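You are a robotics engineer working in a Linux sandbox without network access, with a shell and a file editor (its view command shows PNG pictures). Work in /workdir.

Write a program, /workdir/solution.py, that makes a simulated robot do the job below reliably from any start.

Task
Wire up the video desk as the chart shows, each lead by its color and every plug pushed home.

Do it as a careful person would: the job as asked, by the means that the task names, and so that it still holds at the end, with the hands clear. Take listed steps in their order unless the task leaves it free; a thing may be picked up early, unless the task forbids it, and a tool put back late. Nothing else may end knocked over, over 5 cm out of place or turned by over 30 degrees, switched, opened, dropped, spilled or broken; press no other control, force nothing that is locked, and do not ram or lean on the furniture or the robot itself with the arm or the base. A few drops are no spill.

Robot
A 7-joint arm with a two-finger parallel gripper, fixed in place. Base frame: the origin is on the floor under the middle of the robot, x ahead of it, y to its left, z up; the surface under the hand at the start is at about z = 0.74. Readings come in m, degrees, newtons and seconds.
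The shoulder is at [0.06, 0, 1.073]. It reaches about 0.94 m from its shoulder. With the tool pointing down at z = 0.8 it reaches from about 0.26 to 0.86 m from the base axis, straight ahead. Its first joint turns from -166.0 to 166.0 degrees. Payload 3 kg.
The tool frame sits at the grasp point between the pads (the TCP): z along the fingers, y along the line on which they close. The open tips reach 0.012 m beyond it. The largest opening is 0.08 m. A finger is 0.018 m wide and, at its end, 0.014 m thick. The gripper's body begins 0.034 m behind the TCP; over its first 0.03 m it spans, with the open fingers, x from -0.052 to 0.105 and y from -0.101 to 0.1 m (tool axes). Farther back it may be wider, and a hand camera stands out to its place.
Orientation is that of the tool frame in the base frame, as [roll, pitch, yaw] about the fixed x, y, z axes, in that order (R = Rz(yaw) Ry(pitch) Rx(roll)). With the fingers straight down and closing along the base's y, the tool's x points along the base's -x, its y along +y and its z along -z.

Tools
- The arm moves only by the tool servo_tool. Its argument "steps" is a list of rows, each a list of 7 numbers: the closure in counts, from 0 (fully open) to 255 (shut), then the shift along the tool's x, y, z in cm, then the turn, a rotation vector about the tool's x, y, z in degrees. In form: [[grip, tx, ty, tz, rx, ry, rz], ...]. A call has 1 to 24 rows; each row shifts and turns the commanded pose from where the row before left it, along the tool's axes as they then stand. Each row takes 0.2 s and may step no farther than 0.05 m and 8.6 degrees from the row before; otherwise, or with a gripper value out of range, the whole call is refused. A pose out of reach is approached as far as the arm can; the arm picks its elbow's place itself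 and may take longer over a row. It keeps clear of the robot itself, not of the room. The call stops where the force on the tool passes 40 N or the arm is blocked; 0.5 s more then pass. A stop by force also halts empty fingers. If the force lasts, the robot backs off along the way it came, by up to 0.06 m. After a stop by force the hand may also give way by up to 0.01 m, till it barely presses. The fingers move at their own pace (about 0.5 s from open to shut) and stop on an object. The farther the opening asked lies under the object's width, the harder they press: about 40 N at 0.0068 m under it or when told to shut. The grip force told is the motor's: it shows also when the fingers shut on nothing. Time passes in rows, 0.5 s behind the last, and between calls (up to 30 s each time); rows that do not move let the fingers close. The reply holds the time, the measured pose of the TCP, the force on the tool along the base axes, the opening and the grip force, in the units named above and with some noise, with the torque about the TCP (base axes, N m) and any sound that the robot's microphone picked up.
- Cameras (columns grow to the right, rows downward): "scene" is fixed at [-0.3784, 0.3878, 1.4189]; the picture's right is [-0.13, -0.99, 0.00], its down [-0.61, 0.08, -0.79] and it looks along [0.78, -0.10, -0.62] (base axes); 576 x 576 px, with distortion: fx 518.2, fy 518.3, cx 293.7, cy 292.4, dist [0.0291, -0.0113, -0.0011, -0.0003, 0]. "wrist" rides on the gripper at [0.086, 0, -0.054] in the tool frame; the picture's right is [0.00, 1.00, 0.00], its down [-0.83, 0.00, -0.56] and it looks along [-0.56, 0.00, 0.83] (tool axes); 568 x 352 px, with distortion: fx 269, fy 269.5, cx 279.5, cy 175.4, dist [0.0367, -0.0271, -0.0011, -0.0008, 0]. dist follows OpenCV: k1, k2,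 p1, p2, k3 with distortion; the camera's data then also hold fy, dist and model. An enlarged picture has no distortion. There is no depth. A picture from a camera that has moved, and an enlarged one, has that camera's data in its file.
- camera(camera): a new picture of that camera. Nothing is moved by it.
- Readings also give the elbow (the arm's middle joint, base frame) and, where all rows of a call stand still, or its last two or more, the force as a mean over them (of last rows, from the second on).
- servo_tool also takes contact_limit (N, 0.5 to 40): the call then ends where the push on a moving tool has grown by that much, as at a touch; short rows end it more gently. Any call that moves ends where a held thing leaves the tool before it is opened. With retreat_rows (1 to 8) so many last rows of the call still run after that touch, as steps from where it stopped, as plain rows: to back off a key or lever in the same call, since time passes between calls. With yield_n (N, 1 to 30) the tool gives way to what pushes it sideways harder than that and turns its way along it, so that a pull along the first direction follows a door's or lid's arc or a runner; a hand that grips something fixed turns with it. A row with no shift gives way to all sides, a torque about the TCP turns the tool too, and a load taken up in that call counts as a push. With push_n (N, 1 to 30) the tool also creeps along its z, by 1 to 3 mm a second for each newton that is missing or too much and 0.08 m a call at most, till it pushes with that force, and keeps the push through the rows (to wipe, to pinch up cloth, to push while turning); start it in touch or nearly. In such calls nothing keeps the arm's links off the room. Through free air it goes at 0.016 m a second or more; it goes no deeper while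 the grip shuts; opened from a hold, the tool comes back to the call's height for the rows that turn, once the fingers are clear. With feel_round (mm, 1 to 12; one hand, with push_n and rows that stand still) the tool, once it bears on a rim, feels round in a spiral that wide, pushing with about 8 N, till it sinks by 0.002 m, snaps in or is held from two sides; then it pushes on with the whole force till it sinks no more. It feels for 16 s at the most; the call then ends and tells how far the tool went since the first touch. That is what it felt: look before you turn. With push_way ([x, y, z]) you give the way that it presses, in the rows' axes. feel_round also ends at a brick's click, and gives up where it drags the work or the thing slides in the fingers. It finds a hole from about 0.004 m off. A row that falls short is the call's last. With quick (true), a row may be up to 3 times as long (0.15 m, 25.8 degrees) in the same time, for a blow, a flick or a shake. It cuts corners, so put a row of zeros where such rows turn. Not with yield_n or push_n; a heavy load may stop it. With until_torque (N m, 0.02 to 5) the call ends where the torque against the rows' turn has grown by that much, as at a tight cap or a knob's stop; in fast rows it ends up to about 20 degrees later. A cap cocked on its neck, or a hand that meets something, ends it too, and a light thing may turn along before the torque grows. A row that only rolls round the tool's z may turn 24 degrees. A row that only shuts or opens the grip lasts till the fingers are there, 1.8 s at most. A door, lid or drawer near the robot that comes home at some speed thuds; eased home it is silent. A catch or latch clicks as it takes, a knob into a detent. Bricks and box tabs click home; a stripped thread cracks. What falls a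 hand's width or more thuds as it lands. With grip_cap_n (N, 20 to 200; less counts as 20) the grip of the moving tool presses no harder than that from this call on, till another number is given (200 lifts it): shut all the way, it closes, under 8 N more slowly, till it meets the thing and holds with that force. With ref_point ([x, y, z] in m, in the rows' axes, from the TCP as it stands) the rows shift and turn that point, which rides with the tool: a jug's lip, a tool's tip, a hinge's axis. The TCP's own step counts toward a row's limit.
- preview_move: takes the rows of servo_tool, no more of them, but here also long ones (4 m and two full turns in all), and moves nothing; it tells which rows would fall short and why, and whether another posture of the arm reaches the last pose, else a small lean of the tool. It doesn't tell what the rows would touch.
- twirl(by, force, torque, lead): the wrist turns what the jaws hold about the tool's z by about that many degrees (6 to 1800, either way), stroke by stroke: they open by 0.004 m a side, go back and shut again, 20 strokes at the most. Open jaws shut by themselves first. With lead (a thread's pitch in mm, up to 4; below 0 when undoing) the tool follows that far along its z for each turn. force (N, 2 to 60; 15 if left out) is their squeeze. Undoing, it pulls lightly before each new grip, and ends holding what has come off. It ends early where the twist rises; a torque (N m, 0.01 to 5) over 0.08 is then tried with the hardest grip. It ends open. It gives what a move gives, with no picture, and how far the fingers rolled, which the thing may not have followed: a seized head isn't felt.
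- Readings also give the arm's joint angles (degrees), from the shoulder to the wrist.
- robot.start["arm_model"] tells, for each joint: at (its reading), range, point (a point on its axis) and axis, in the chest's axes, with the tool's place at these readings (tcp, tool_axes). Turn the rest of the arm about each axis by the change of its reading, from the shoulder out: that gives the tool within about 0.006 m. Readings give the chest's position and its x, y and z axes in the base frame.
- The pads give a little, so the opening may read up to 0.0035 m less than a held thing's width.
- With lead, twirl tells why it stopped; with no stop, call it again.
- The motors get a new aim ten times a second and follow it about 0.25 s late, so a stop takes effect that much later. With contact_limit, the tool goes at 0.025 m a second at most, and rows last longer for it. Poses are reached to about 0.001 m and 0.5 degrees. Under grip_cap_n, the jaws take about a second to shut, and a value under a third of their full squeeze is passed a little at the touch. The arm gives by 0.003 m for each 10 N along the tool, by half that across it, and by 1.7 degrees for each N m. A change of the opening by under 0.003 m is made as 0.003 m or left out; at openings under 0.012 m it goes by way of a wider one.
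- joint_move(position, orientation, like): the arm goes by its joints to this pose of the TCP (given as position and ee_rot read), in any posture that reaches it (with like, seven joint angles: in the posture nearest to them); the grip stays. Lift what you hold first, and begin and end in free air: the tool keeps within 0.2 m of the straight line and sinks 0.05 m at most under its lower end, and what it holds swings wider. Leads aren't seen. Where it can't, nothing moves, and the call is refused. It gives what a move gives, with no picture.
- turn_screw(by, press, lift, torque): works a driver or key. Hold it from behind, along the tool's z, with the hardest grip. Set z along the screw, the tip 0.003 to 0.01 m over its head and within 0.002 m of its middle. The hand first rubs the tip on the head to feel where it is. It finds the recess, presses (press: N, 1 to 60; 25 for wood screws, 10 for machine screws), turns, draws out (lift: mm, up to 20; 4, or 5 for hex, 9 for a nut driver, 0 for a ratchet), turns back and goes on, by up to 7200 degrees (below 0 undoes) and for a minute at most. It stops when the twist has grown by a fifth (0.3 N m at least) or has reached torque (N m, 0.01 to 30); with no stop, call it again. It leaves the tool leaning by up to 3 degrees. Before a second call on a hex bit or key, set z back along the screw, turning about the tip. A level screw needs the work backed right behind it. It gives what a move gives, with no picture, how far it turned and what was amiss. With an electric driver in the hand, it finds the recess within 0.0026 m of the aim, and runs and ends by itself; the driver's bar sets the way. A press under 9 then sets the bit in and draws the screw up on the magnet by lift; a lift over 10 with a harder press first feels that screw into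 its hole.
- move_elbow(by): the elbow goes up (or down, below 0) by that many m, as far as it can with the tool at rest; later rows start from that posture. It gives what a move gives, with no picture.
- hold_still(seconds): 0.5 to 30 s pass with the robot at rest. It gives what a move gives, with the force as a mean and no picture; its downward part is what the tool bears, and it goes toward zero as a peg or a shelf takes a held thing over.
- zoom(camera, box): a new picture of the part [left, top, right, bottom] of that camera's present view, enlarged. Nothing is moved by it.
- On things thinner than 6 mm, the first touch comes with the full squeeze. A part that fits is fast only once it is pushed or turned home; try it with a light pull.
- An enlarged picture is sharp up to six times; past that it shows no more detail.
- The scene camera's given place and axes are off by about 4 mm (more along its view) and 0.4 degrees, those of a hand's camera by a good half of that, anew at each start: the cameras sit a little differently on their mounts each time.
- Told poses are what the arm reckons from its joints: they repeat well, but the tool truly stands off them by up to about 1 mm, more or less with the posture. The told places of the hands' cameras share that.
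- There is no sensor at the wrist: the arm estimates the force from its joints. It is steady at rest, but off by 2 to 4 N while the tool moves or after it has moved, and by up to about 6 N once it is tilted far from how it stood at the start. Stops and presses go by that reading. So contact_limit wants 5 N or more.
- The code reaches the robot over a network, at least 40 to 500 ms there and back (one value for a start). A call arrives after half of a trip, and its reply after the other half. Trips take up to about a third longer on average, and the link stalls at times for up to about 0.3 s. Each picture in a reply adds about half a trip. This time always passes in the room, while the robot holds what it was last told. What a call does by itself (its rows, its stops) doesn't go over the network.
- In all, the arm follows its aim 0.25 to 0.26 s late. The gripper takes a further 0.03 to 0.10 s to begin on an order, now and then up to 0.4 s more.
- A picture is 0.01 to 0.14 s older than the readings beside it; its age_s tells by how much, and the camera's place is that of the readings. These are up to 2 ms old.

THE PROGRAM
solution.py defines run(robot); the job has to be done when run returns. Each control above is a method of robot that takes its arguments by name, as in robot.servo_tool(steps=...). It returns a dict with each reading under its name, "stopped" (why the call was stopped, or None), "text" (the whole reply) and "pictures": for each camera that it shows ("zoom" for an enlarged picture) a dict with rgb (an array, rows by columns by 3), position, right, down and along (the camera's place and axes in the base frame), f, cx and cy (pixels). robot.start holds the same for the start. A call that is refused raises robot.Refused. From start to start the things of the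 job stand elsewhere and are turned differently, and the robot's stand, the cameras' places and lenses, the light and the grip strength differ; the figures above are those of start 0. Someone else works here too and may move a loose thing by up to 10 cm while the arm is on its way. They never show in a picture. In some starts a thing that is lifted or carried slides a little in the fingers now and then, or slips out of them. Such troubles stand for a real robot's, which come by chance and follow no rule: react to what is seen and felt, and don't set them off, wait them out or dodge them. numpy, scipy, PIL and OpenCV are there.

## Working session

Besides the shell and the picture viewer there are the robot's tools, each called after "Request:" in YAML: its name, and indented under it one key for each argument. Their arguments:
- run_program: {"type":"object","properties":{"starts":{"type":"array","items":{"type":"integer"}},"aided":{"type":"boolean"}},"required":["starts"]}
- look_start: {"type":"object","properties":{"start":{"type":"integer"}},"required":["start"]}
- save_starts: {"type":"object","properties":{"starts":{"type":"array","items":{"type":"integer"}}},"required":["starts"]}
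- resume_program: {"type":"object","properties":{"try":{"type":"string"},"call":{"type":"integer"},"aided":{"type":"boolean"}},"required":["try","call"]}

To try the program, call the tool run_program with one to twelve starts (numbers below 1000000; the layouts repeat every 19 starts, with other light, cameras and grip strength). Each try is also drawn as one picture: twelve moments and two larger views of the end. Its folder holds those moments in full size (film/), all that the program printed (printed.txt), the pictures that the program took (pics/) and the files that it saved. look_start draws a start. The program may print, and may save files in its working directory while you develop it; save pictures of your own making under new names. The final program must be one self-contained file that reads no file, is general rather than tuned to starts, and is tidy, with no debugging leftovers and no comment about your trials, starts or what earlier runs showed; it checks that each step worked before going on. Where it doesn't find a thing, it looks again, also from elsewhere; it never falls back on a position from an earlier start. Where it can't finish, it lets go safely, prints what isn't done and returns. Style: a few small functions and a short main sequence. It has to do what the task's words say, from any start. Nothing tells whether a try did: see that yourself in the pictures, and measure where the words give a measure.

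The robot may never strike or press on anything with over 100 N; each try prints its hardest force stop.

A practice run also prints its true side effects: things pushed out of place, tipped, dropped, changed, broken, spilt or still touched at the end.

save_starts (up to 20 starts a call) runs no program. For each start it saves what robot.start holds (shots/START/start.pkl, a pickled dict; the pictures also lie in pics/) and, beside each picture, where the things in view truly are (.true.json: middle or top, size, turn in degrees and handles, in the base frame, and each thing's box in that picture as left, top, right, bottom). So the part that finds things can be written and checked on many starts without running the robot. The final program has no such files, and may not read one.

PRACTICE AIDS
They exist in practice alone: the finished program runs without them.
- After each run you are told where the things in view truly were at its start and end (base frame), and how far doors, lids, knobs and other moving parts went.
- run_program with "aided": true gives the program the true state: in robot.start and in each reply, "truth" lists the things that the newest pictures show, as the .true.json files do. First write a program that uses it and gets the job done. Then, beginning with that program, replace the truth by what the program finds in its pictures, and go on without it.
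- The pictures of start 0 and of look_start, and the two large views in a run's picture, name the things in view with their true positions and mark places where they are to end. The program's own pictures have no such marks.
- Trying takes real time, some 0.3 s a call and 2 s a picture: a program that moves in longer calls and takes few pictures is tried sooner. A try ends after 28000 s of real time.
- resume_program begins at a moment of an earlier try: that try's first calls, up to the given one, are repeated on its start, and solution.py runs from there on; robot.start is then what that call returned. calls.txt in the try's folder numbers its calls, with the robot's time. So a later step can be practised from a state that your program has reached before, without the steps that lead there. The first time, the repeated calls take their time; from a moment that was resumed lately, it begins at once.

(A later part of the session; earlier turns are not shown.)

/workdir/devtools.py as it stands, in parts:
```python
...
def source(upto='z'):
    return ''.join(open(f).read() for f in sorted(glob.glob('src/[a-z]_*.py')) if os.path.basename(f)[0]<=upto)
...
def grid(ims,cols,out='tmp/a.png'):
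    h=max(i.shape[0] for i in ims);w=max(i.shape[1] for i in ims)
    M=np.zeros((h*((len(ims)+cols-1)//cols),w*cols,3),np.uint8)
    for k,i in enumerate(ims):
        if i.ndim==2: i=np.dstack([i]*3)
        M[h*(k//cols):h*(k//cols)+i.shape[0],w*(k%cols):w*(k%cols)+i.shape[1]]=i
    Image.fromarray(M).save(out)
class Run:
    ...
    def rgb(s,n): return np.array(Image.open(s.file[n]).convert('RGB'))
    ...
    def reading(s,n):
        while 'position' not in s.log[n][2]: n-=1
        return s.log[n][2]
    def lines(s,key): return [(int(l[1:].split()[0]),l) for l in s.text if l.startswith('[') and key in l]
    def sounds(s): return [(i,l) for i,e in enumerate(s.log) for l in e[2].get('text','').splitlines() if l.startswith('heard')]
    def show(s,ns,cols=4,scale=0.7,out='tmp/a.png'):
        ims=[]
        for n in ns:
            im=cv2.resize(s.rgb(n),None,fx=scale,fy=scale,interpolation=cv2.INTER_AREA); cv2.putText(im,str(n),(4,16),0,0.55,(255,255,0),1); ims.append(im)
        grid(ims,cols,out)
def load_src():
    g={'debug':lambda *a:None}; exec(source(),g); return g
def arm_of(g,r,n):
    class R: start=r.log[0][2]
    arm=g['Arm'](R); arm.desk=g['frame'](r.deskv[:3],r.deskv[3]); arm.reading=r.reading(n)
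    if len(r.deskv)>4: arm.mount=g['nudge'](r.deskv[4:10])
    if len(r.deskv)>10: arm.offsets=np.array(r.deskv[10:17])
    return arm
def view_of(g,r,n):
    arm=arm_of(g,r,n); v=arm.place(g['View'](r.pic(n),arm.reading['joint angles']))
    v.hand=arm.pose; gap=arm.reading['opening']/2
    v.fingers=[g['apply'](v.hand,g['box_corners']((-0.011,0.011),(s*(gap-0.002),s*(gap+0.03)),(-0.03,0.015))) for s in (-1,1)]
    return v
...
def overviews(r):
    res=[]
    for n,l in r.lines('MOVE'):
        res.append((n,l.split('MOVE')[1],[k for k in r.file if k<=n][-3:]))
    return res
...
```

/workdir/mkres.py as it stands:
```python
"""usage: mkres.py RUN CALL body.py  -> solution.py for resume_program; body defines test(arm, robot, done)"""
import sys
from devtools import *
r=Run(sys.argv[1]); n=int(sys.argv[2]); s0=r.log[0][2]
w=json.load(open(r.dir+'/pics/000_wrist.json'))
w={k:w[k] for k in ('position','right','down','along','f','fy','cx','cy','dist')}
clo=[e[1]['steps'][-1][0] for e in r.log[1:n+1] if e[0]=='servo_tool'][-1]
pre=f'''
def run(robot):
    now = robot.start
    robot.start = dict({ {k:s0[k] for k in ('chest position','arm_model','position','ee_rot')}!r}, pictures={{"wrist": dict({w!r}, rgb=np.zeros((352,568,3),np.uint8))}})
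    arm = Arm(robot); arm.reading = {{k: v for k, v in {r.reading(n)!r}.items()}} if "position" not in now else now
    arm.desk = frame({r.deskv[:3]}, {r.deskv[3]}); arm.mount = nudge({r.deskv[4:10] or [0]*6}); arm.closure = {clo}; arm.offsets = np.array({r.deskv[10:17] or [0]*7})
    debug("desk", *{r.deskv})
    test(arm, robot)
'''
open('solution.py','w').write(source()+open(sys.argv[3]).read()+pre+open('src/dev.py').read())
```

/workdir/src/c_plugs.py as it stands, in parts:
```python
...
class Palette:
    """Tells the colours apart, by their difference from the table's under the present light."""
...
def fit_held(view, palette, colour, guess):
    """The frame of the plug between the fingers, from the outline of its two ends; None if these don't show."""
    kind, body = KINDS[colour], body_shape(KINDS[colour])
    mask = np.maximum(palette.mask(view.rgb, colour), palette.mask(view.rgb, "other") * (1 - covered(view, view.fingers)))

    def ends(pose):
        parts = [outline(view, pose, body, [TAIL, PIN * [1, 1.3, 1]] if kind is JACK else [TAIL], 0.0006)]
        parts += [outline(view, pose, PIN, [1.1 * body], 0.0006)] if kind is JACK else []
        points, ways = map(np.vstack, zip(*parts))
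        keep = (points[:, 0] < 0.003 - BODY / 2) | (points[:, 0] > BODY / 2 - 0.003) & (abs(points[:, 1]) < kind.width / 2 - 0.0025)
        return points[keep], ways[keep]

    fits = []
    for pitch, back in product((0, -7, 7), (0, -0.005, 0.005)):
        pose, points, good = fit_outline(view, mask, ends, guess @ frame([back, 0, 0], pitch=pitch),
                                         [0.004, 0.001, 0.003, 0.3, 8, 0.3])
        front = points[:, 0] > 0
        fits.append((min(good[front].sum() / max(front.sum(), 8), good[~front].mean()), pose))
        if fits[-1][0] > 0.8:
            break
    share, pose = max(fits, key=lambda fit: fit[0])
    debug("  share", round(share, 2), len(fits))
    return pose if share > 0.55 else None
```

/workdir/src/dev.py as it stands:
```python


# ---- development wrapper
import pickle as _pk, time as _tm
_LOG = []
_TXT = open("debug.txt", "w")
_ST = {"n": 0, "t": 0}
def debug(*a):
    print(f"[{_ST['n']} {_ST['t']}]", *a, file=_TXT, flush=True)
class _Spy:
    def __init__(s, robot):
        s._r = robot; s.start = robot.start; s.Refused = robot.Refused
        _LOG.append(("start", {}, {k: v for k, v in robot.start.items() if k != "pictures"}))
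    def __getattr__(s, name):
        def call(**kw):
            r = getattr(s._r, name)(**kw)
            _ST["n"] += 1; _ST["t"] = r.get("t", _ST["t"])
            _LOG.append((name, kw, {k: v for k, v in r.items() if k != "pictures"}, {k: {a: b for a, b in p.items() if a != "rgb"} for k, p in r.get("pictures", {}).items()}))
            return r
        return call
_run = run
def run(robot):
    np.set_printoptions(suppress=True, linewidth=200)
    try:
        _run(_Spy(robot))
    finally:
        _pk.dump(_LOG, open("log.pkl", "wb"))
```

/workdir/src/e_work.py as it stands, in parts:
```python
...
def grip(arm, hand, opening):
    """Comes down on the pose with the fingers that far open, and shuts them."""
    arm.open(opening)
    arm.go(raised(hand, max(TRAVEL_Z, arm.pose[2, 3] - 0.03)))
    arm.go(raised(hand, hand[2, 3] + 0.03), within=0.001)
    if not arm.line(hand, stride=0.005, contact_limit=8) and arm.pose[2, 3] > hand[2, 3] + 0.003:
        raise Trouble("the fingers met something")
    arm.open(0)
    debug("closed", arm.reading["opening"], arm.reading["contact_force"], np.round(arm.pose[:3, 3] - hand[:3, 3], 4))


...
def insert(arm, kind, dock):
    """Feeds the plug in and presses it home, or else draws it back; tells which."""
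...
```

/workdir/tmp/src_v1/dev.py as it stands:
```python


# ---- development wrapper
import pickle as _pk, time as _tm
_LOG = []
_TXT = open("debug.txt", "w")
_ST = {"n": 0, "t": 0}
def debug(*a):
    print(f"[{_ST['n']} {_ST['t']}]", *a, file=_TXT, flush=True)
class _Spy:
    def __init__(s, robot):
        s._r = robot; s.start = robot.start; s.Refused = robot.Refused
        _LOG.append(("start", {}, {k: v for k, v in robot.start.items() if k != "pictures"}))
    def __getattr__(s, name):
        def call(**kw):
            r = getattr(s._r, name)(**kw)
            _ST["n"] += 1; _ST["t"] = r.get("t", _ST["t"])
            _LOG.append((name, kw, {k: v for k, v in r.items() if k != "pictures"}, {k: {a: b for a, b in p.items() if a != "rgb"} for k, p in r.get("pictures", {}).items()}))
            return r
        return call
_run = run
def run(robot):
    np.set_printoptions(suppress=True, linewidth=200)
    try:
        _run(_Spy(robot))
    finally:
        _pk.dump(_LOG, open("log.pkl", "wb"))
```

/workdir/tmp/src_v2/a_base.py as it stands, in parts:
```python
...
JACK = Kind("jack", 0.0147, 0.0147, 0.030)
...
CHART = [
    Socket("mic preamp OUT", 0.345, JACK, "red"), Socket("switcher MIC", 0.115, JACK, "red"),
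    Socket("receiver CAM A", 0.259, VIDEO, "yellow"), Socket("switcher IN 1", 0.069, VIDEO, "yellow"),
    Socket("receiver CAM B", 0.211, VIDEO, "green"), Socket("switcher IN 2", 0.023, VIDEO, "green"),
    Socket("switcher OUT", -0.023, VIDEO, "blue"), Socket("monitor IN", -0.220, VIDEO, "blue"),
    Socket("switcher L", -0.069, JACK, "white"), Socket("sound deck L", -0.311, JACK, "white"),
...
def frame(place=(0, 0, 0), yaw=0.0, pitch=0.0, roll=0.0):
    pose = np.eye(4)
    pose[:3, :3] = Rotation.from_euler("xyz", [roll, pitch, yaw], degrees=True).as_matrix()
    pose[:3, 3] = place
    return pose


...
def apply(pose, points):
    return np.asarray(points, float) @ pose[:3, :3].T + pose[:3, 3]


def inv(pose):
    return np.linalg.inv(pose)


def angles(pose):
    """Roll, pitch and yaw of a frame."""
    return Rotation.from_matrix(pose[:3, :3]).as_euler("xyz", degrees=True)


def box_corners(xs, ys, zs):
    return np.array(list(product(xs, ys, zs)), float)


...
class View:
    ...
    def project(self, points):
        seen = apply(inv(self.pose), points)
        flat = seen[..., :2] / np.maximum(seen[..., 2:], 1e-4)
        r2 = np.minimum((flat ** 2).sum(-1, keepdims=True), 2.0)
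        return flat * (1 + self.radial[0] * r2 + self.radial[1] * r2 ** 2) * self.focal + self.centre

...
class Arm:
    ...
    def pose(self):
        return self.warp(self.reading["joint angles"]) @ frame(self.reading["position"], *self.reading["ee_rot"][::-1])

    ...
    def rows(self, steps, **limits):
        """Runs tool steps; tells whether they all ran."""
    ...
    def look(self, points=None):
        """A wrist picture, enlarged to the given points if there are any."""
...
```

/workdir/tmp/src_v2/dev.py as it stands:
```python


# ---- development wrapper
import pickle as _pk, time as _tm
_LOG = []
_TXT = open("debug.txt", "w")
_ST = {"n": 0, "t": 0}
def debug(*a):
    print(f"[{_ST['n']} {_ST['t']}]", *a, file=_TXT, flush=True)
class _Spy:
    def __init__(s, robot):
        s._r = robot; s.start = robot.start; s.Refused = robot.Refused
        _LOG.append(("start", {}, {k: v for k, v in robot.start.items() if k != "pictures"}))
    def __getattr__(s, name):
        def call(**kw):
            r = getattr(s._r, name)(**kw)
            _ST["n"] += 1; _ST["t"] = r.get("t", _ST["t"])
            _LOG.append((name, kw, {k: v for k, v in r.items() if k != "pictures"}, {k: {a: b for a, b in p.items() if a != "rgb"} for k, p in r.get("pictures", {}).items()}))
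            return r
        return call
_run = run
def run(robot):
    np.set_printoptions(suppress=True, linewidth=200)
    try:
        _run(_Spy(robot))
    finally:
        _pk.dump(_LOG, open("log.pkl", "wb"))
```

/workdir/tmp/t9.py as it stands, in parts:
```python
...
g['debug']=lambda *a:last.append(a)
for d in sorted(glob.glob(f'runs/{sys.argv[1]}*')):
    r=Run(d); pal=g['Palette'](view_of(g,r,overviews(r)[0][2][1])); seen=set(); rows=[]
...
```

View /workdir/tmp/a.png

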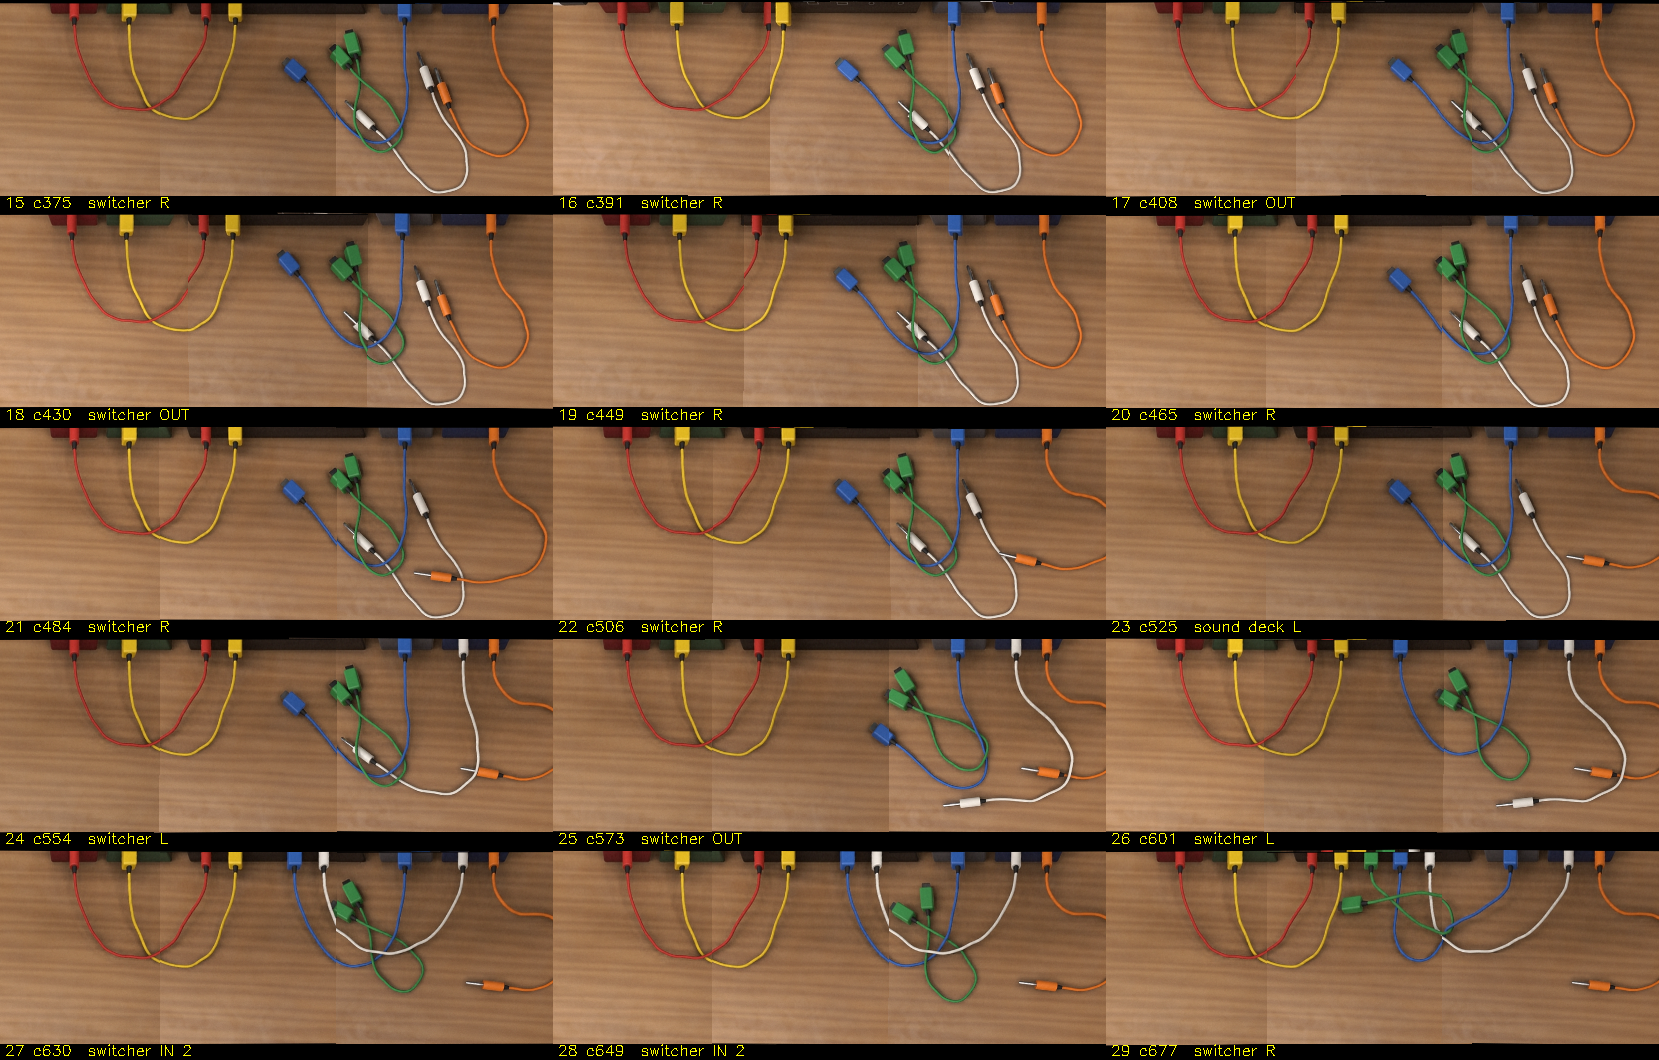

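```bash
cd /workdir && cat > tmp/t11.py <<'EOF'
import sys; sys.path.insert(0,'.')
from devtools import *
g=load_src(); np.set_printoptions(suppress=True,precision=3); globals().update({k:v for k,v in g.items() if not k.startswith('__') and k!='debug'})
ims=[]
for d in sys.argv[1:]:
    r=Run(d)
    for n,l in r.lines('fingers met'):
        arm=arm_of(g,r,n); k=max(k for k in r.file if k<n); v=view_of(g,r,k); im=v.rgb.copy(); gap=arm.reading['opening']/2
        print(d,n,arm.pose[:3,3],angles(arm.pose),arm.desk[:3,:3].T@arm.reading['contact_force'],arm.desk[:3,:3].T@arm.reading['torque'])
        for s in (-1,1):
            cv2.polylines(im,[cv2.convexHull(v.project(apply(arm.pose,box_corners((-0.009,0.009),(s*gap,s*(gap+0.014)),[0.012]))).astype(np.int32))],True,(255,0,255),1)
        cv2.putText(im,str(n),(4,16),0,0.55,(255,255,0),1); ims.append(im)
grid(ims,3)
EOF
python3 tmp/t11.py 016_start33 016_start37
```

```text
016_start33 346 [-0.141 -0.287  0.019] [ 179.957   13.888 -160.974] [0.001 0.99  1.1  ] [-0.127  0.297  0.01 ]
016_start33 381 [-0.143 -0.286  0.019] [ 179.766   13.968 -159.163] [-0.141  0.142  1.9  ] [-0.099  0.297  0.06 ]
016_start33 398 [-0.168 -0.297  0.018] [-179.846    6.161 -151.675] [ 0.211 -1.202  2.8  ] [0.135 0.389 0.1  ]
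016_start33 455 [-0.194 -0.31   0.017] [ 179.953    5.934 -151.967] [-0.071 -0.353  2.9  ] [0.085 0.198 0.02 ]
016_start37 427 [-0.092 -0.065  0.019] [-179.674   14.364 -127.144] [0.778 0.919 4.   ] [-0.156  0.071  0.03 ]
```

View /workdir/tmp/a.png

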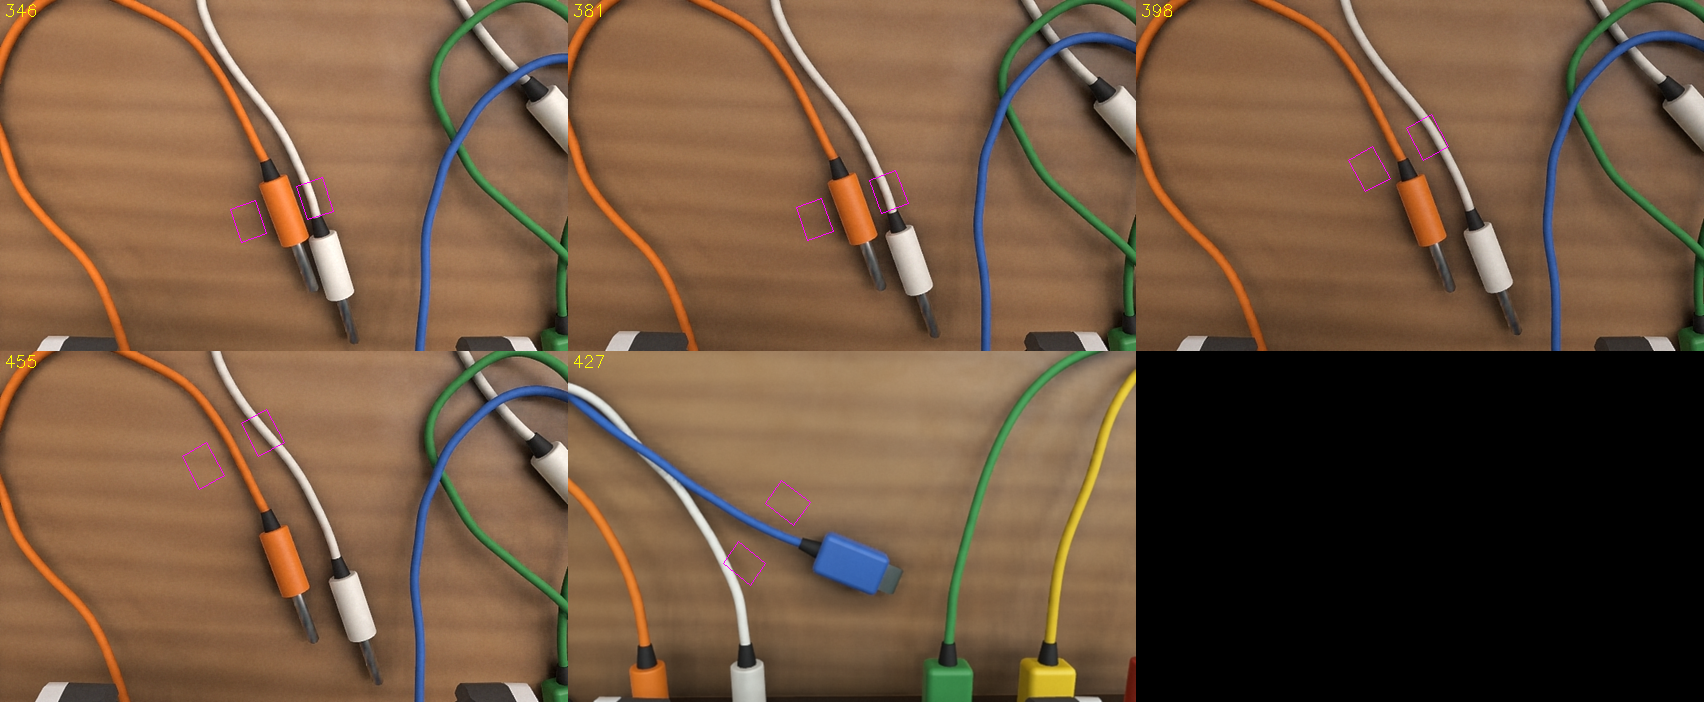

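```bash
cd /workdir && cat > tmp/t12.py <<'EOF'
import sys; sys.path.insert(0,'.')
from devtools import *
g=load_src(); np.set_printoptions(suppress=True,precision=4,linewidth=160); globals().update({k:v for k,v in g.items() if not k.startswith('__') and k!='debug'})
r=Run(sys.argv[1])
for n in range(int(sys.argv[2]),int(sys.argv[3])):
    e=r.log[n]
    if e[0]!='servo_tool': print(n,e[0]); continue
    arm=arm_of(g,r,n); print(n,len(e[1]['steps']),e[1].get('contact_limit'),arm.pose[:3,3],np.round(angles(arm.pose),1),np.round(arm.desk[:3,:3].T@arm.reading['contact_force'],1),np.round(arm.desk[:3,:3].T@arm.reading['torque'],2),arm.reading['opening'],(arm.reading['stopped'] or '')[:30])
EOF
python3 tmp/t12.py 016_start34 288 320;  python3 -c "
from devtools import *
r=Run('016_start34'); r.show([k for k in r.file if 283<k<316],3,0.9)"
```

```text
288 3 None [-0.1368 -0.1858  0.0446] [-179.9   14.2  137.8] [-1.9 -0.6  1.5] [-0.07 -0.2   0.04] 0.0264 
289 7 8 [-0.1363 -0.1864  0.016 ] [-179.9   14.2  137.8] [-2.6 -0.8 -0.5] [-0.24 -0.1   0.1 ] 0.0264 
290 1 None [-0.1364 -0.1863  0.016 ] [-179.9   13.9  137.8] [-3.   0.7 -0.1] [-0.45 -0.19  0.03] 0.0138 
291 2 None [-0.1363 -0.1867  0.0178] [-179.9   13.9  137.8] [-2.3 -0.4 -0.4] [-0.3  -0.13 -0.03] 0.0138 
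292 2 8 [-0.1473 -0.1763  0.0214] [179.8   9.4 137.7] [-1.2  0.1 -0.4] [-0.01 -0.13 -0.05] 0.0138 
293 3 8 [-0.1473 -0.1771  0.0677] [-179.7    9.4  137.7] [-1.1 -1.5 -0.8] [-0.09 -0.15  0.  ] 0.0138 
294 8 8 [-0.1146 -0.3108  0.0681] [-179.8  -11.5 -179.9] [-1.5 -0.2  0.9] [-0.04 -0.21  0.05] 0.0138 
295 zoom
296 5 8 [-0.0548 -0.3107  0.043 ] [179.9  14.3 180. ] [-2.8  0.6  0.5] [-0.38 -0.18  0.03] 0.0138 
297 10 8 [-0.049 -0.311  0.042] [179.9  14.3 180. ] [-1.2 -0.6 -0.6] [-0.03  0.03 -0.07] 0.0138 stopped in row 5: the force on
298 5 None [-0.0639 -0.311   0.0437] [180.  15. 180.] [-1.5 -0.2 -0.8] [-0.03 -0.08  0.02] 0.0138 
299 5 8 [-0.1154 -0.3108  0.0683] [-179.6  -12.2  179.9] [-1.  -0.1 -0.6] [-0.03 -0.17  0.  ] 0.0138 
300 zoom
301 5 8 [-0.0542 -0.3106  0.0429] [-179.9   14.   180. ] [-2.1 -0.6  0. ] [-0.15 -0.21  0.02] 0.0138 
302 2 8 [-0.0542 -0.3106  0.0429] [-179.9   14.  -179.9] [-2.1 -0.4 -0.1] [-0.16 -0.21  0.  ] 0.0138 
303 2 8 [-0.0549 -0.3114  0.0427] [-179.9   14.  -179.9] [-1.7 -0.3 -0.1] [-0.22 -0.15  0.11] 0.0138 
304 10 8 [-0.0485 -0.3116  0.0428] [179.7  13.7 179.9] [-2.9  0.5  0.4] [-0.18 -0.23  0.07] 0.0138 stopped in row 5: the force on
305 5 None [-0.0646 -0.3104  0.0423] [-179.9   14.   180. ] [-2.2  0.5 -0.1] [-0.25 -0.1  -0.03] 0.0138 
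306 5 8 [-0.1151 -0.3125  0.0683] [ 180.   -11.8 -179.8] [-0.   0.3 -1. ] [ 0.03 -0.08 -0.09] 0.0138 
307 zoom
308 5 8 [-0.0547 -0.3099  0.0449] [-179.9   13.9 -179.9] [-3.  -0.7 -0.1] [-0.08 -0.21  0.15] 0.0135 
309 2 8 [-0.0542 -0.3114  0.0458] [179.7  13.6 180. ] [-2.1  0.1 -0.3] [-0.2  -0.04  0.04] 0.0135 
310 2 8 [-0.0542 -0.3114  0.0449] [-179.9   13.9  180. ] [-2.4 -0.3  0.3] [-0.1  -0.07 -0.08] 0.0135 
311 10 8 [-0.0479 -0.3112  0.0433] [180.   13.4 180. ] [-2.1  0.2 -1.2] [-0.2   0.04  0.  ] 0.0135 stopped in row 6: the force on
312 5 None [-0.0649 -0.3106  0.0464] [-179.9   14.2  180. ] [-0.8 -0.   0. ] [-0.13  0.06 -0.02] 0.0135 
313 5 8 [-0.1151 -0.3107  0.0685] [-179.8  -12.  -179.9] [-0.1 -0.7  0.4] [ 0.06 -0.08  0.01] 0.0135 
314 zoom
315 5 8 [-0.0544 -0.3116  0.0419] [179.7  11.1 180. ] [-2.8 -0.  -1.6] [-0.18 -0.3  -0.08] 0.0135 
316 2 8 [-0.0537 -0.3108  0.0422] [180.   11.5 180. ] [-2.9 -0.9 -1.7] [-0.24 -0.4  -0.09] 0.0135 
317 2 8 [-0.0543 -0.3113  0.0418] [-179.6   11.1 -179.9] [-2.5 -0.1 -0.9] [-0.23 -0.24 -0.09] 0.0135 
318 10 8 [-0.0498 -0.3108  0.0407] [-179.8   10.9 -179.9] [-4.4  0.6 -0.3] [-0.21 -0.16 -0.1 ] 0.0135 stopped in row 5: the force on
319 4 None [-0.0647 -0.3108  0.0428] [179.9  11.3 179.9] [-1.6 -0.3  0.5] [-0.14  0.06  0.1 ] 0.0135 
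```

View /workdir/tmp/a.png

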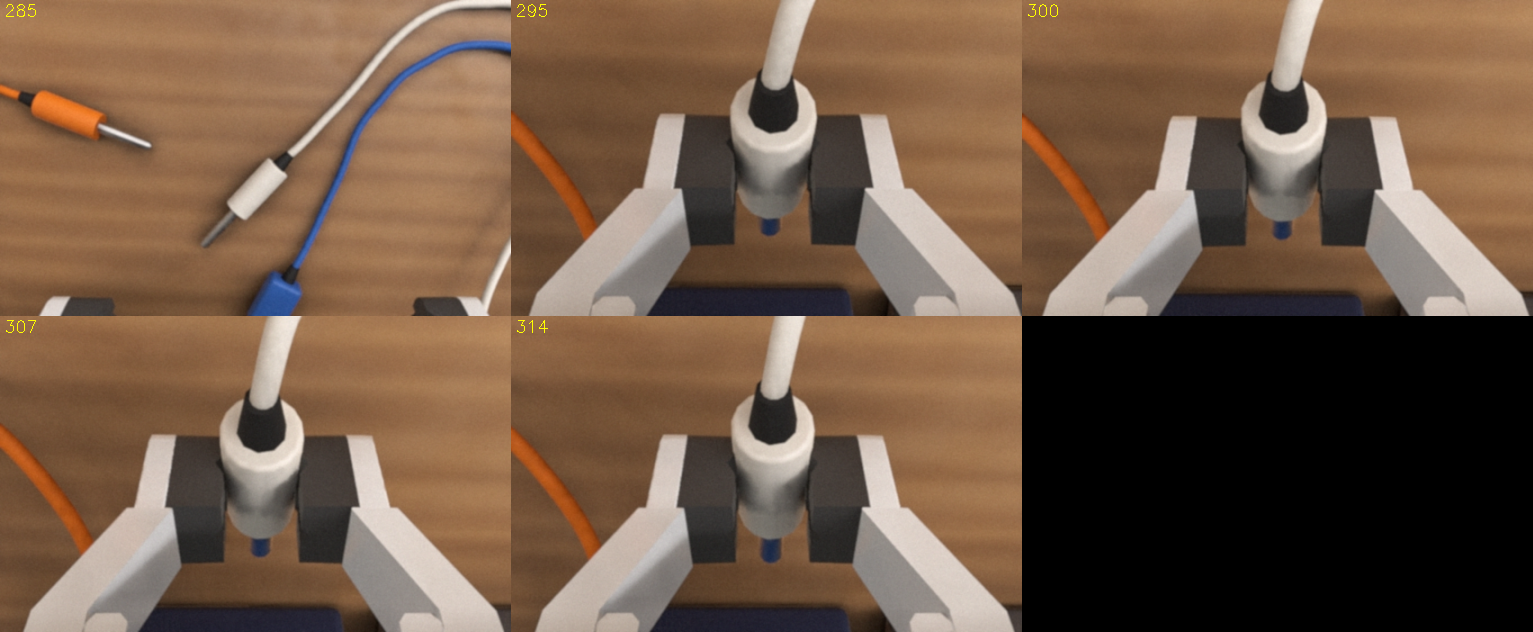

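```bash
cd /workdir && cat > tmp/t13.py <<'EOF'
import sys,re; sys.path.insert(0,'.')
from devtools import *
src=source().replace("[0.004, 0.001, 0.003, 0.3, 8, 0.3]","[0.004, 0.002, 0.003, 0.3, 8, 3]")
g={'debug':lambda *a:None}; exec(src,g); np.set_printoptions(suppress=True,precision=1,linewidth=160); globals().update({k:v for k,v in g.items() if not k.startswith('__') and k not in('debug','source')})
CH={s.name:s for s in CHART}
nums=lambda s:[float(v) for v in re.findall(r'-?\d+\.?\d*(?:e-?\d+)?',s)]
for d in sorted(glob.glob(f'runs/{sys.argv[1]}*')):
    r=Run(d); pal=Palette(view_of(g,r,overviews(r)[0][2][1])); out=[]
    for n,l in r.lines('] hold'):
        s=CH[[m for k,m in r.lines('MOVE') if k<=n][-1].split('MOVE ')[1]]
        if s.kind is not JACK: continue
        gl=[m for k,m in r.lines('] grasp') if k<=n][-1].split('grasp ')[1]; v=nums(gl)
        hold=inv(frame(v[1:4],180,v[5],180)); dv=nums(l.split('hold')[1]); hold=hold@frame([dv[0]/1000,0,dv[2]/1000],pitch=dv[4])
        view=view_of(g,r,n); p=fit_held(view,pal,s.colour,view.hand@hold)
        pr=[(k,m) for k,m in r.lines('] probe') if k>n][:1]
        if p is None or not pr: out.append('--'); continue
        e=inv(hold)@inv(view.hand)@p; k,m=pr[0]; pv=nums(m.split('probe')[1])
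        prs=[m2 for k2,m2 in r.lines('] press') if k<k2<k+8]
        yend=(nums(prs[-1].split('press')[1])[1]-s.y)*1000 if prs else np.nan
        out.append(f"{apply(e,[0,0,0])[1]*1000:+.1f}/{apply(e,[0.047,0,0])[1]*1000:+.1f}/{'MISS' if 'True' in m else '%+.1f'%yend}")
    print(d[5:],' '.join(out))
EOF
python3 tmp/t13.py 016; python3 tmp/t13.py 015
```

```text
016_start23 +0.2/+0.1/+0.0 +0.1/-0.0/-0.3 +0.2/+0.2/+0.1 +0.1/-0.0/+0.0 +0.1/+0.4/+1.5 +0.0/-0.1/+0.1
016_start28 +1.0/+0.8/-0.4 +1.0/+1.1/MISS +1.2/+1.0/-0.7 +1.4/+1.3/-1.0 +1.1/+0.1/-0.9 +1.5/+1.4/-0.6
016_start31 -0.6/-0.6/MISS -0.7/-0.3/+0.6 -0.7/-0.7/+0.6 -1.1/-1.0/+0.5 -1.1/-1.0/+0.8 -1.0/-1.1/+0.8
016_start32 +0.2/+0.1/+0.0 +0.4/+0.4/+0.1 +0.4/+0.3/+0.0 +0.4/+0.6/-0.3 +0.1/-0.2/-0.4 -0.7/-0.4/-0.1
016_start33 -0.3/-0.4/+0.4 -0.3/-0.3/-0.3 +0.0/-0.1/+0.1 -0.3/-0.6/-0.5 -0.1/+0.2/+0.0 -0.1/+0.2/-0.1
016_start34 +0.0/+0.1/-0.2 +0.1/+0.1/-0.2 -0.0/-0.0/-0.6 +0.1/+0.3/MISS +0.2/+0.3/MISS +0.0/+0.1/-0.1 +0.0/-0.2/MISS +0.0/-0.1/MISS +0.0/+0.0/MISS +0.1/+0.1/MISS +0.2/+0.0/-0.2 -0.1/+0.2/MISS +0.3/+0.5/-0.1
016_start35 -0.2/-0.2/+0.0 -0.3/-0.0/+0.2 +0.2/+0.1/-0.5 -0.1/-0.1/-0.1 -0.2/-0.2/-0.5 -0.2/-0.3/+0.1
016_start36 +0.6/+0.7/-0.7 +1.0/+0.9/-0.8 +0.4/-0.1/-0.9 +1.1/+1.0/-0.8 +0.5/+0.5/MISS +0.6/+0.9/-0.2
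016_start37 -0.3/-0.4/+0.3 -0.3/-0.3/-0.1 -0.2/-0.4/-0.4 +0.0/-0.1/+0.3 -0.2/-0.5/-0.1 -0.3/-0.7/+0.2
015_start21 +0.0/+0.2/-0.1 -0.3/+0.1/+0.1 -0.4/-0.5/-0.1 -0.5/-0.1/-0.1 +0.2/+0.2/+0.2 -0.1/-0.2/+0.0
015_start25 -0.1/-0.2/+0.2 -0.0/-0.2/+0.0 -0.1/-0.1/+0.2 +0.1/+0.2/+0.0 +0.1/+0.3/+0.2 -0.2/-0.3/-0.3
015_start26 -0.1/-0.2/+0.3 -0.4/-0.6/+0.5 -0.5/-0.5/+0.6 -0.6/-0.6/+0.4 -0.3/-0.3/+0.7 -0.2/-0.2/+0.1
015_start27 -0.4/-0.5/+0.2 -0.1/-0.1/+0.0 -0.2/-0.4/-0.2 -0.2/-0.2/+0.0 +0.1/-0.0/+0.1 +0.2/+0.1/-0.3
015_start29 -0.3/-0.3/MISS -0.5/-0.7/+1.5 -0.1/-0.1/+0.1 -0.0/+0.3/+0.0 -0.3/-0.3/+0.3 -0.3/-0.2/-0.1 -0.2/-0.5/+0.0
015_start30 -0.2/-0.2/+0.2 -0.2/-0.1/+0.2 -0.1/-0.3/+0.4 -0.2/-0.0/+0.3 -0.1/-0.2/+0.7 +0.3/+0.4/+0.5
```

```bash
cd /workdir && head -5 runs/016_start34/calls.txt | cut -c1-150; sed -n 296,299p runs/016_start34/calls.txt | cut -c1-200; cat > tmp/body.py <<'EOF'

def test(arm, robot):
    def show(tag):
        print(tag, np.round(arm.pose[:3, 3], 4), np.round(angles(arm.pose), 1), np.round(arm.desk[:3, :3].T @ arm.reading["contact_force"], 1), arm.reading["t"], arm.reading["stopped"], arm.heard)
    show("start")
    arm.rows([np.zeros(6)] * 3, push_n=9, feel_round=3, push_way=list(map(float, arm.pose[0, :3])))
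    show("felt"); print(arm.reading["text"])
    arm.look()
EOF
python3 mkres.py 016_start34 297 tmp/body.py
```

```text
1 0.1 s camera
2 2.9 s servo_tool
3 3.0 s camera
4 6.0 s servo_tool
5 6.1 s zoom
296 505.0 s servo_tool
297 506.6 s servo_tool
298 508.2 s servo_tool
299 511.2 s servo_tool
```

Request:
resume_program:
  try: "016_start34"
  call: 297
  aided: true

```text
start 34: the program ran to its end; ended at 512 s after 2 calls; force stops 0; side effects: vd white lead b is still touched; picture: runs/017_start34/film.png
truly, at the start (base frame, m): red lead middle [0.244, 0.447, 0.743]; red jack plug middle [0.295, 0.538, 0.747], turned -19.0 degrees; red jack plug middle [0.357, 0.516, 0.747], turned -19.0 degrees; yellow lead middle [0.266, 0.303, 0.744]; yellow video plug middle [0.338, 0.398, 0.748], turned -54.0 degrees; yellow video plug middle [0.376, 0.343, 0.747], turned -53.0 degrees; green lead middle [0.323, 0.402, 0.743]; green video plug middle [0.421, 0.468, 0.747], turned -72.0 degrees; green video plug middle [0.441, 0.405, 0.747], turned -72.0 degrees; blue lead middle [0.541, 0.217, 0.743]; blue video plug middle [0.584, 0.327, 0.747], turned -37.0 degrees; blue video plug middle [0.636, 0.287, 0.747], turned -37.0 degrees; white lead middle [0.522, 0.099, 0.744]; white jack plug middle [0.57, 0.218, 0.748], turned -37.0 degrees; white jack plug middle [0.623, 0.178, 0.747], turned -37.0 degrees; orange lead middle [0.662, -0.044, 0.743]
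truly, at the end (base frame, m): red lead middle [0.359, 0.465, 0.758]; red jack plug middle [0.363, 0.61, 0.776], turned -45.0 degrees; red jack plug middle [0.525, 0.448, 0.776], turned -45.0 degrees; yellow lead middle [0.478, 0.277, 0.75]; yellow video plug middle [0.381, 0.341, 0.748], turned 27.0 degrees; yellow video plug middle [0.55, 0.408, 0.775], turned -45.0 degrees; green lead middle [0.433, 0.342, 0.75]; green video plug middle [0.427, 0.468, 0.747], turned -40.0 degrees; green video plug middle [0.583, 0.375, 0.776], turned -45.0 degrees; blue lead middle [0.56, 0.216, 0.751]; blue video plug middle [0.615, 0.343, 0.776], turned -45.0 degrees; blue video plug middle [0.693, 0.2, 0.747], turned -72.0 degrees; white lead middle [0.658, 0.155, 0.757]; white jack plug middle [0.656, 0.317, 0.776], turned -45.0 degrees; white jack plug middle [0.818, 0.138, 0.775], turned -45.0 degrees; orange lead middle [0.786, -0.026, 0.752]
start [-0.0491 -0.3108  0.0421] [179.9  14.3 180. ] [-1.2 -0.6 -0.6] 506.6 stopped in row 5: the force on the tool changed by as much as was asked; the commanded pose now lies on the row's line, as far along as the tool got Counter()
felt [-0.0323 -0.3108  0.0435] [179.7  13.  179.6] [-1.4 -1.3 -1.5] 511.6 stopped in row 3: it sank and bears again, or is held from two sides; the commanded pose is now the measured one Counter()
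t: 511.6
position: [0.8086, 0.1293, 0.7846]
ee_rot: [179.6, 13.1, -135.5]
contact_force: [-0.1, -1.9, -1.5]
mean force: [-5.02, -5.92, -0.6]
torque: [-0.23, -0.21, -0.09]
opening: 0.0138
grip_force: 37.3
joint angles: [-17.3, 62.4, 34.2, 78.5, -33.2, 38.9, -21.5]
elbow: [0.3709, -0.0481, 1.1591]
joints allow a turn about the tool's z of: [180.0, -200.0]
the tool went since the first touch: [0.0046, 0.0051, 0.0006]
chest position: [0.0, -0.0001, 1.0729]
chest axes: [[1.0, 0.0, 0.0], [0.0, 1.0, 0.0], [0.0, 0.0, 1.0]]
stopped in row 3: it sank and bears again, or is held from two sides; the commanded pose is now the measured one
```

```bash
cd /workdir && grep -h -B3 "press.*False" runs/016_start*/debug.txt | cut -c1-100; grep -h "probe" runs/01[456]_start*/debug.txt | awk '{gsub(/[\[\]]/,""); print $4,$(NF-1),$NF}' | awk '{printf "%.3f %s %s\n",$1,$2,$3}' | sort | uniq -c
```

```text
[163 294.3] press [-0.0256 -0.069   0.0433] [-25.5   3.3   9.8] 0 True
[164 295.6] press [-0.0206 -0.0691  0.0434] [-25.2   1.4   8.3] 0 True
[165 296.8] press [-0.0187 -0.069   0.0433] [-31.1   2.5   9. ] 1 True
[166 297.9] press [-0.0186 -0.0689  0.0434] [-5.2  1.5  2. ] 1 False
--
[245 461.2] press [-0.025  -0.3592  0.043 ] [-24.2   5.3   6.9] 0 True
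[246 462.5] press [-0.0209 -0.3598  0.0432] [-24.6   6.    8.5] 0 True
[247 463.8] press [-0.0191 -0.3595  0.0431] [-30.8   7.6   9.1] 1 True
[248 464.9] press [-0.0191 -0.3595  0.0432] [-5.4  2.5  4.5] 1 False
--
[377 727.9] press [-0.0444 -0.0233  0.0429] [-26.4   2.7   5. ] 0 True
[378 729.2] press [-0.0436 -0.0241  0.0408] [-33.8   2.2   3.4] 0 True
[379 730.6] press [-0.0413 -0.0238  0.0397] [-40.    3.6   1.5] 0 True
[380 731.6] press [-0.0406 -0.024   0.0391] [-3.2  0.4  1.6] 0 False
--
[100 195.4] press [-0.016   0.3452  0.0435] [-33.5  -2.7   8.7] 1 True
[101 196.7] press [-0.0136  0.3453  0.0433] [-33.6  -3.    7.3] 1 True
[102 197.9] press [-0.0115  0.3453  0.0434] [-32.8  -3.2   7.8] 1 True
[103 199.1] press [-0.0107  0.3453  0.0432] [-1.6  0.1  1.6] 1 False
     12 -0.001 False 0
     51 -0.002 False 0
     43 -0.003 False 0
      4 -0.003 True 0
      2 -0.004 False 0
      1 -0.005 True 0
     21 -0.018 False 0
     78 -0.019 False 0
      3 -0.019 True 0
     11 -0.020 False 0
      1 -0.020 True 0
      5 -0.028 True 0
      4 -0.029 True 0
      1 -0.030 True 0
      1 0.000 False 0
```

```bash
cd /workdir && cat > tmp/t14.py <<'EOF'
import sys; sys.path.insert(0,'.')
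from devtools import *
g=load_src(); np.set_printoptions(suppress=True,precision=3); globals().update({k:v for k,v in g.items() if not k.startswith('__') and k not in('debug','source')})
for d in sorted(glob.glob('runs/015*')):
    r=Run(d); prev={}; ev=[]
    for n,e in enumerate(r.log):
        if 'truth' not in e[2]: continue
        cur={}
        for t in e[2]['truth']:
            if 'plug' in t['name']: cur.setdefault(t['name'],[]).append(np.array(t['centre']))
        arm=arm_of(g,r,n)
        for k,v in cur.items():
            if k in prev and len(prev[k])==len(v):
                for a,b in zip(prev[k],v):
                    if np.linalg.norm(a-b)>0.008 and arm.closure==0 and arm.reading['opening']>0.021: ev.append((n,k,np.round(b-a,3)))
        prev=cur
    print(d,ev)
import collections
c=collections.Counter()
for d in sorted(glob.glob('runs/01[456]*')):
    r=Run(d)
    for e in r.log:
        s=e[2].get('stopped')
        if s: c[s.split(':',1)[-1][:60]]+=1
    print(d[5:],[l.split('hold')[1].split(']')[0].split()[-3].strip('[') for n,l in r.lines('] hold') if abs(float(l.split('hold')[1].split(']')[0].strip(' [').split()[0]))>2.0], max(e[2].get('grip_force',0) for e in r.log))
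print(c)
EOF
python3 tmp/t14.py
```

```text
runs/015_start21 [(387, 'blue video plug', array([ 0.006, -0.001, -0.024]))]
runs/015_start25 []
runs/015_start26 []
runs/015_start27 []
runs/015_start29 []
runs/015_start30 [(257, 'red jack plug', array([0.01 , 0.   , 0.001])), (276, 'green video plug', array([-0.006,  0.024,  0.   ])), (277, 'green video plug', array([-0.005,  0.011,  0.   ])), (295, 'green video plug', array([-0.006,  0.014, -0.004])), (296, 'green video plug', array([-0.005,  0.007,  0.   ]))]
014_start0 ['2.7', '2.3', '2.3', '3.4', '2.9'] 40.8
014_start1 ['2.7', '2.9'] 43.0
014_start3 ['3.7', '3.6'] 46.9
014_start5 ['4.2', '3.2', '2.2', '2.2', '4.4'] 47.8
015_start21 ['2.9', '2.2', '2.4'] 44.8
015_start25 ['2.3', '2.7', '3.6', '2.1'] 44.8
015_start26 ['2.3', '3.', '2.2', '5.2', '4.8', '3.8'] 43.8
015_start27 ['2.2', '2.5', '2.9'] 44.8
015_start29 ['3.8', '2.3', '2.2'] 35.9
015_start30 ['2.8'] 39.7
016_start23 ['2.8', '2.9', '3.4'] 41.8
016_start28 ['3.6', '2.6', '2.7'] 40.7
016_start31 ['2.6', '3.4', '3.1', '3.9'] 48.7
016_start32 [] 41.9
016_start33 ['2.4', '4.7', '3.9', '2.1'] 32.6
016_start34 ['2.1', '-2.4', '3.7', '2.5', '11.2', '3.2'] 38.0
016_start35 ['2.7', '2.6', '2.4', '2.1', '2.4'] 43.9
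016_start36 ['2.9', '2.7', '2.6', '6.7', '-2.1', '5.', '3.1'] 45.7
016_start37 ['2.4', '2.3', '2.6'] 47.8
Counter({' the force on the tool changed by as much as was asked; the ': 41, ' the force on the tool passed its limit at 40 N (the reading': 3, ' the held thing left the tool; the commanded pose is now the': 1, ' the force on the tool passed its limit at 41 N (the reading': 1, ' the force on the tool passed its limit at 43 N (the reading': 1})
```

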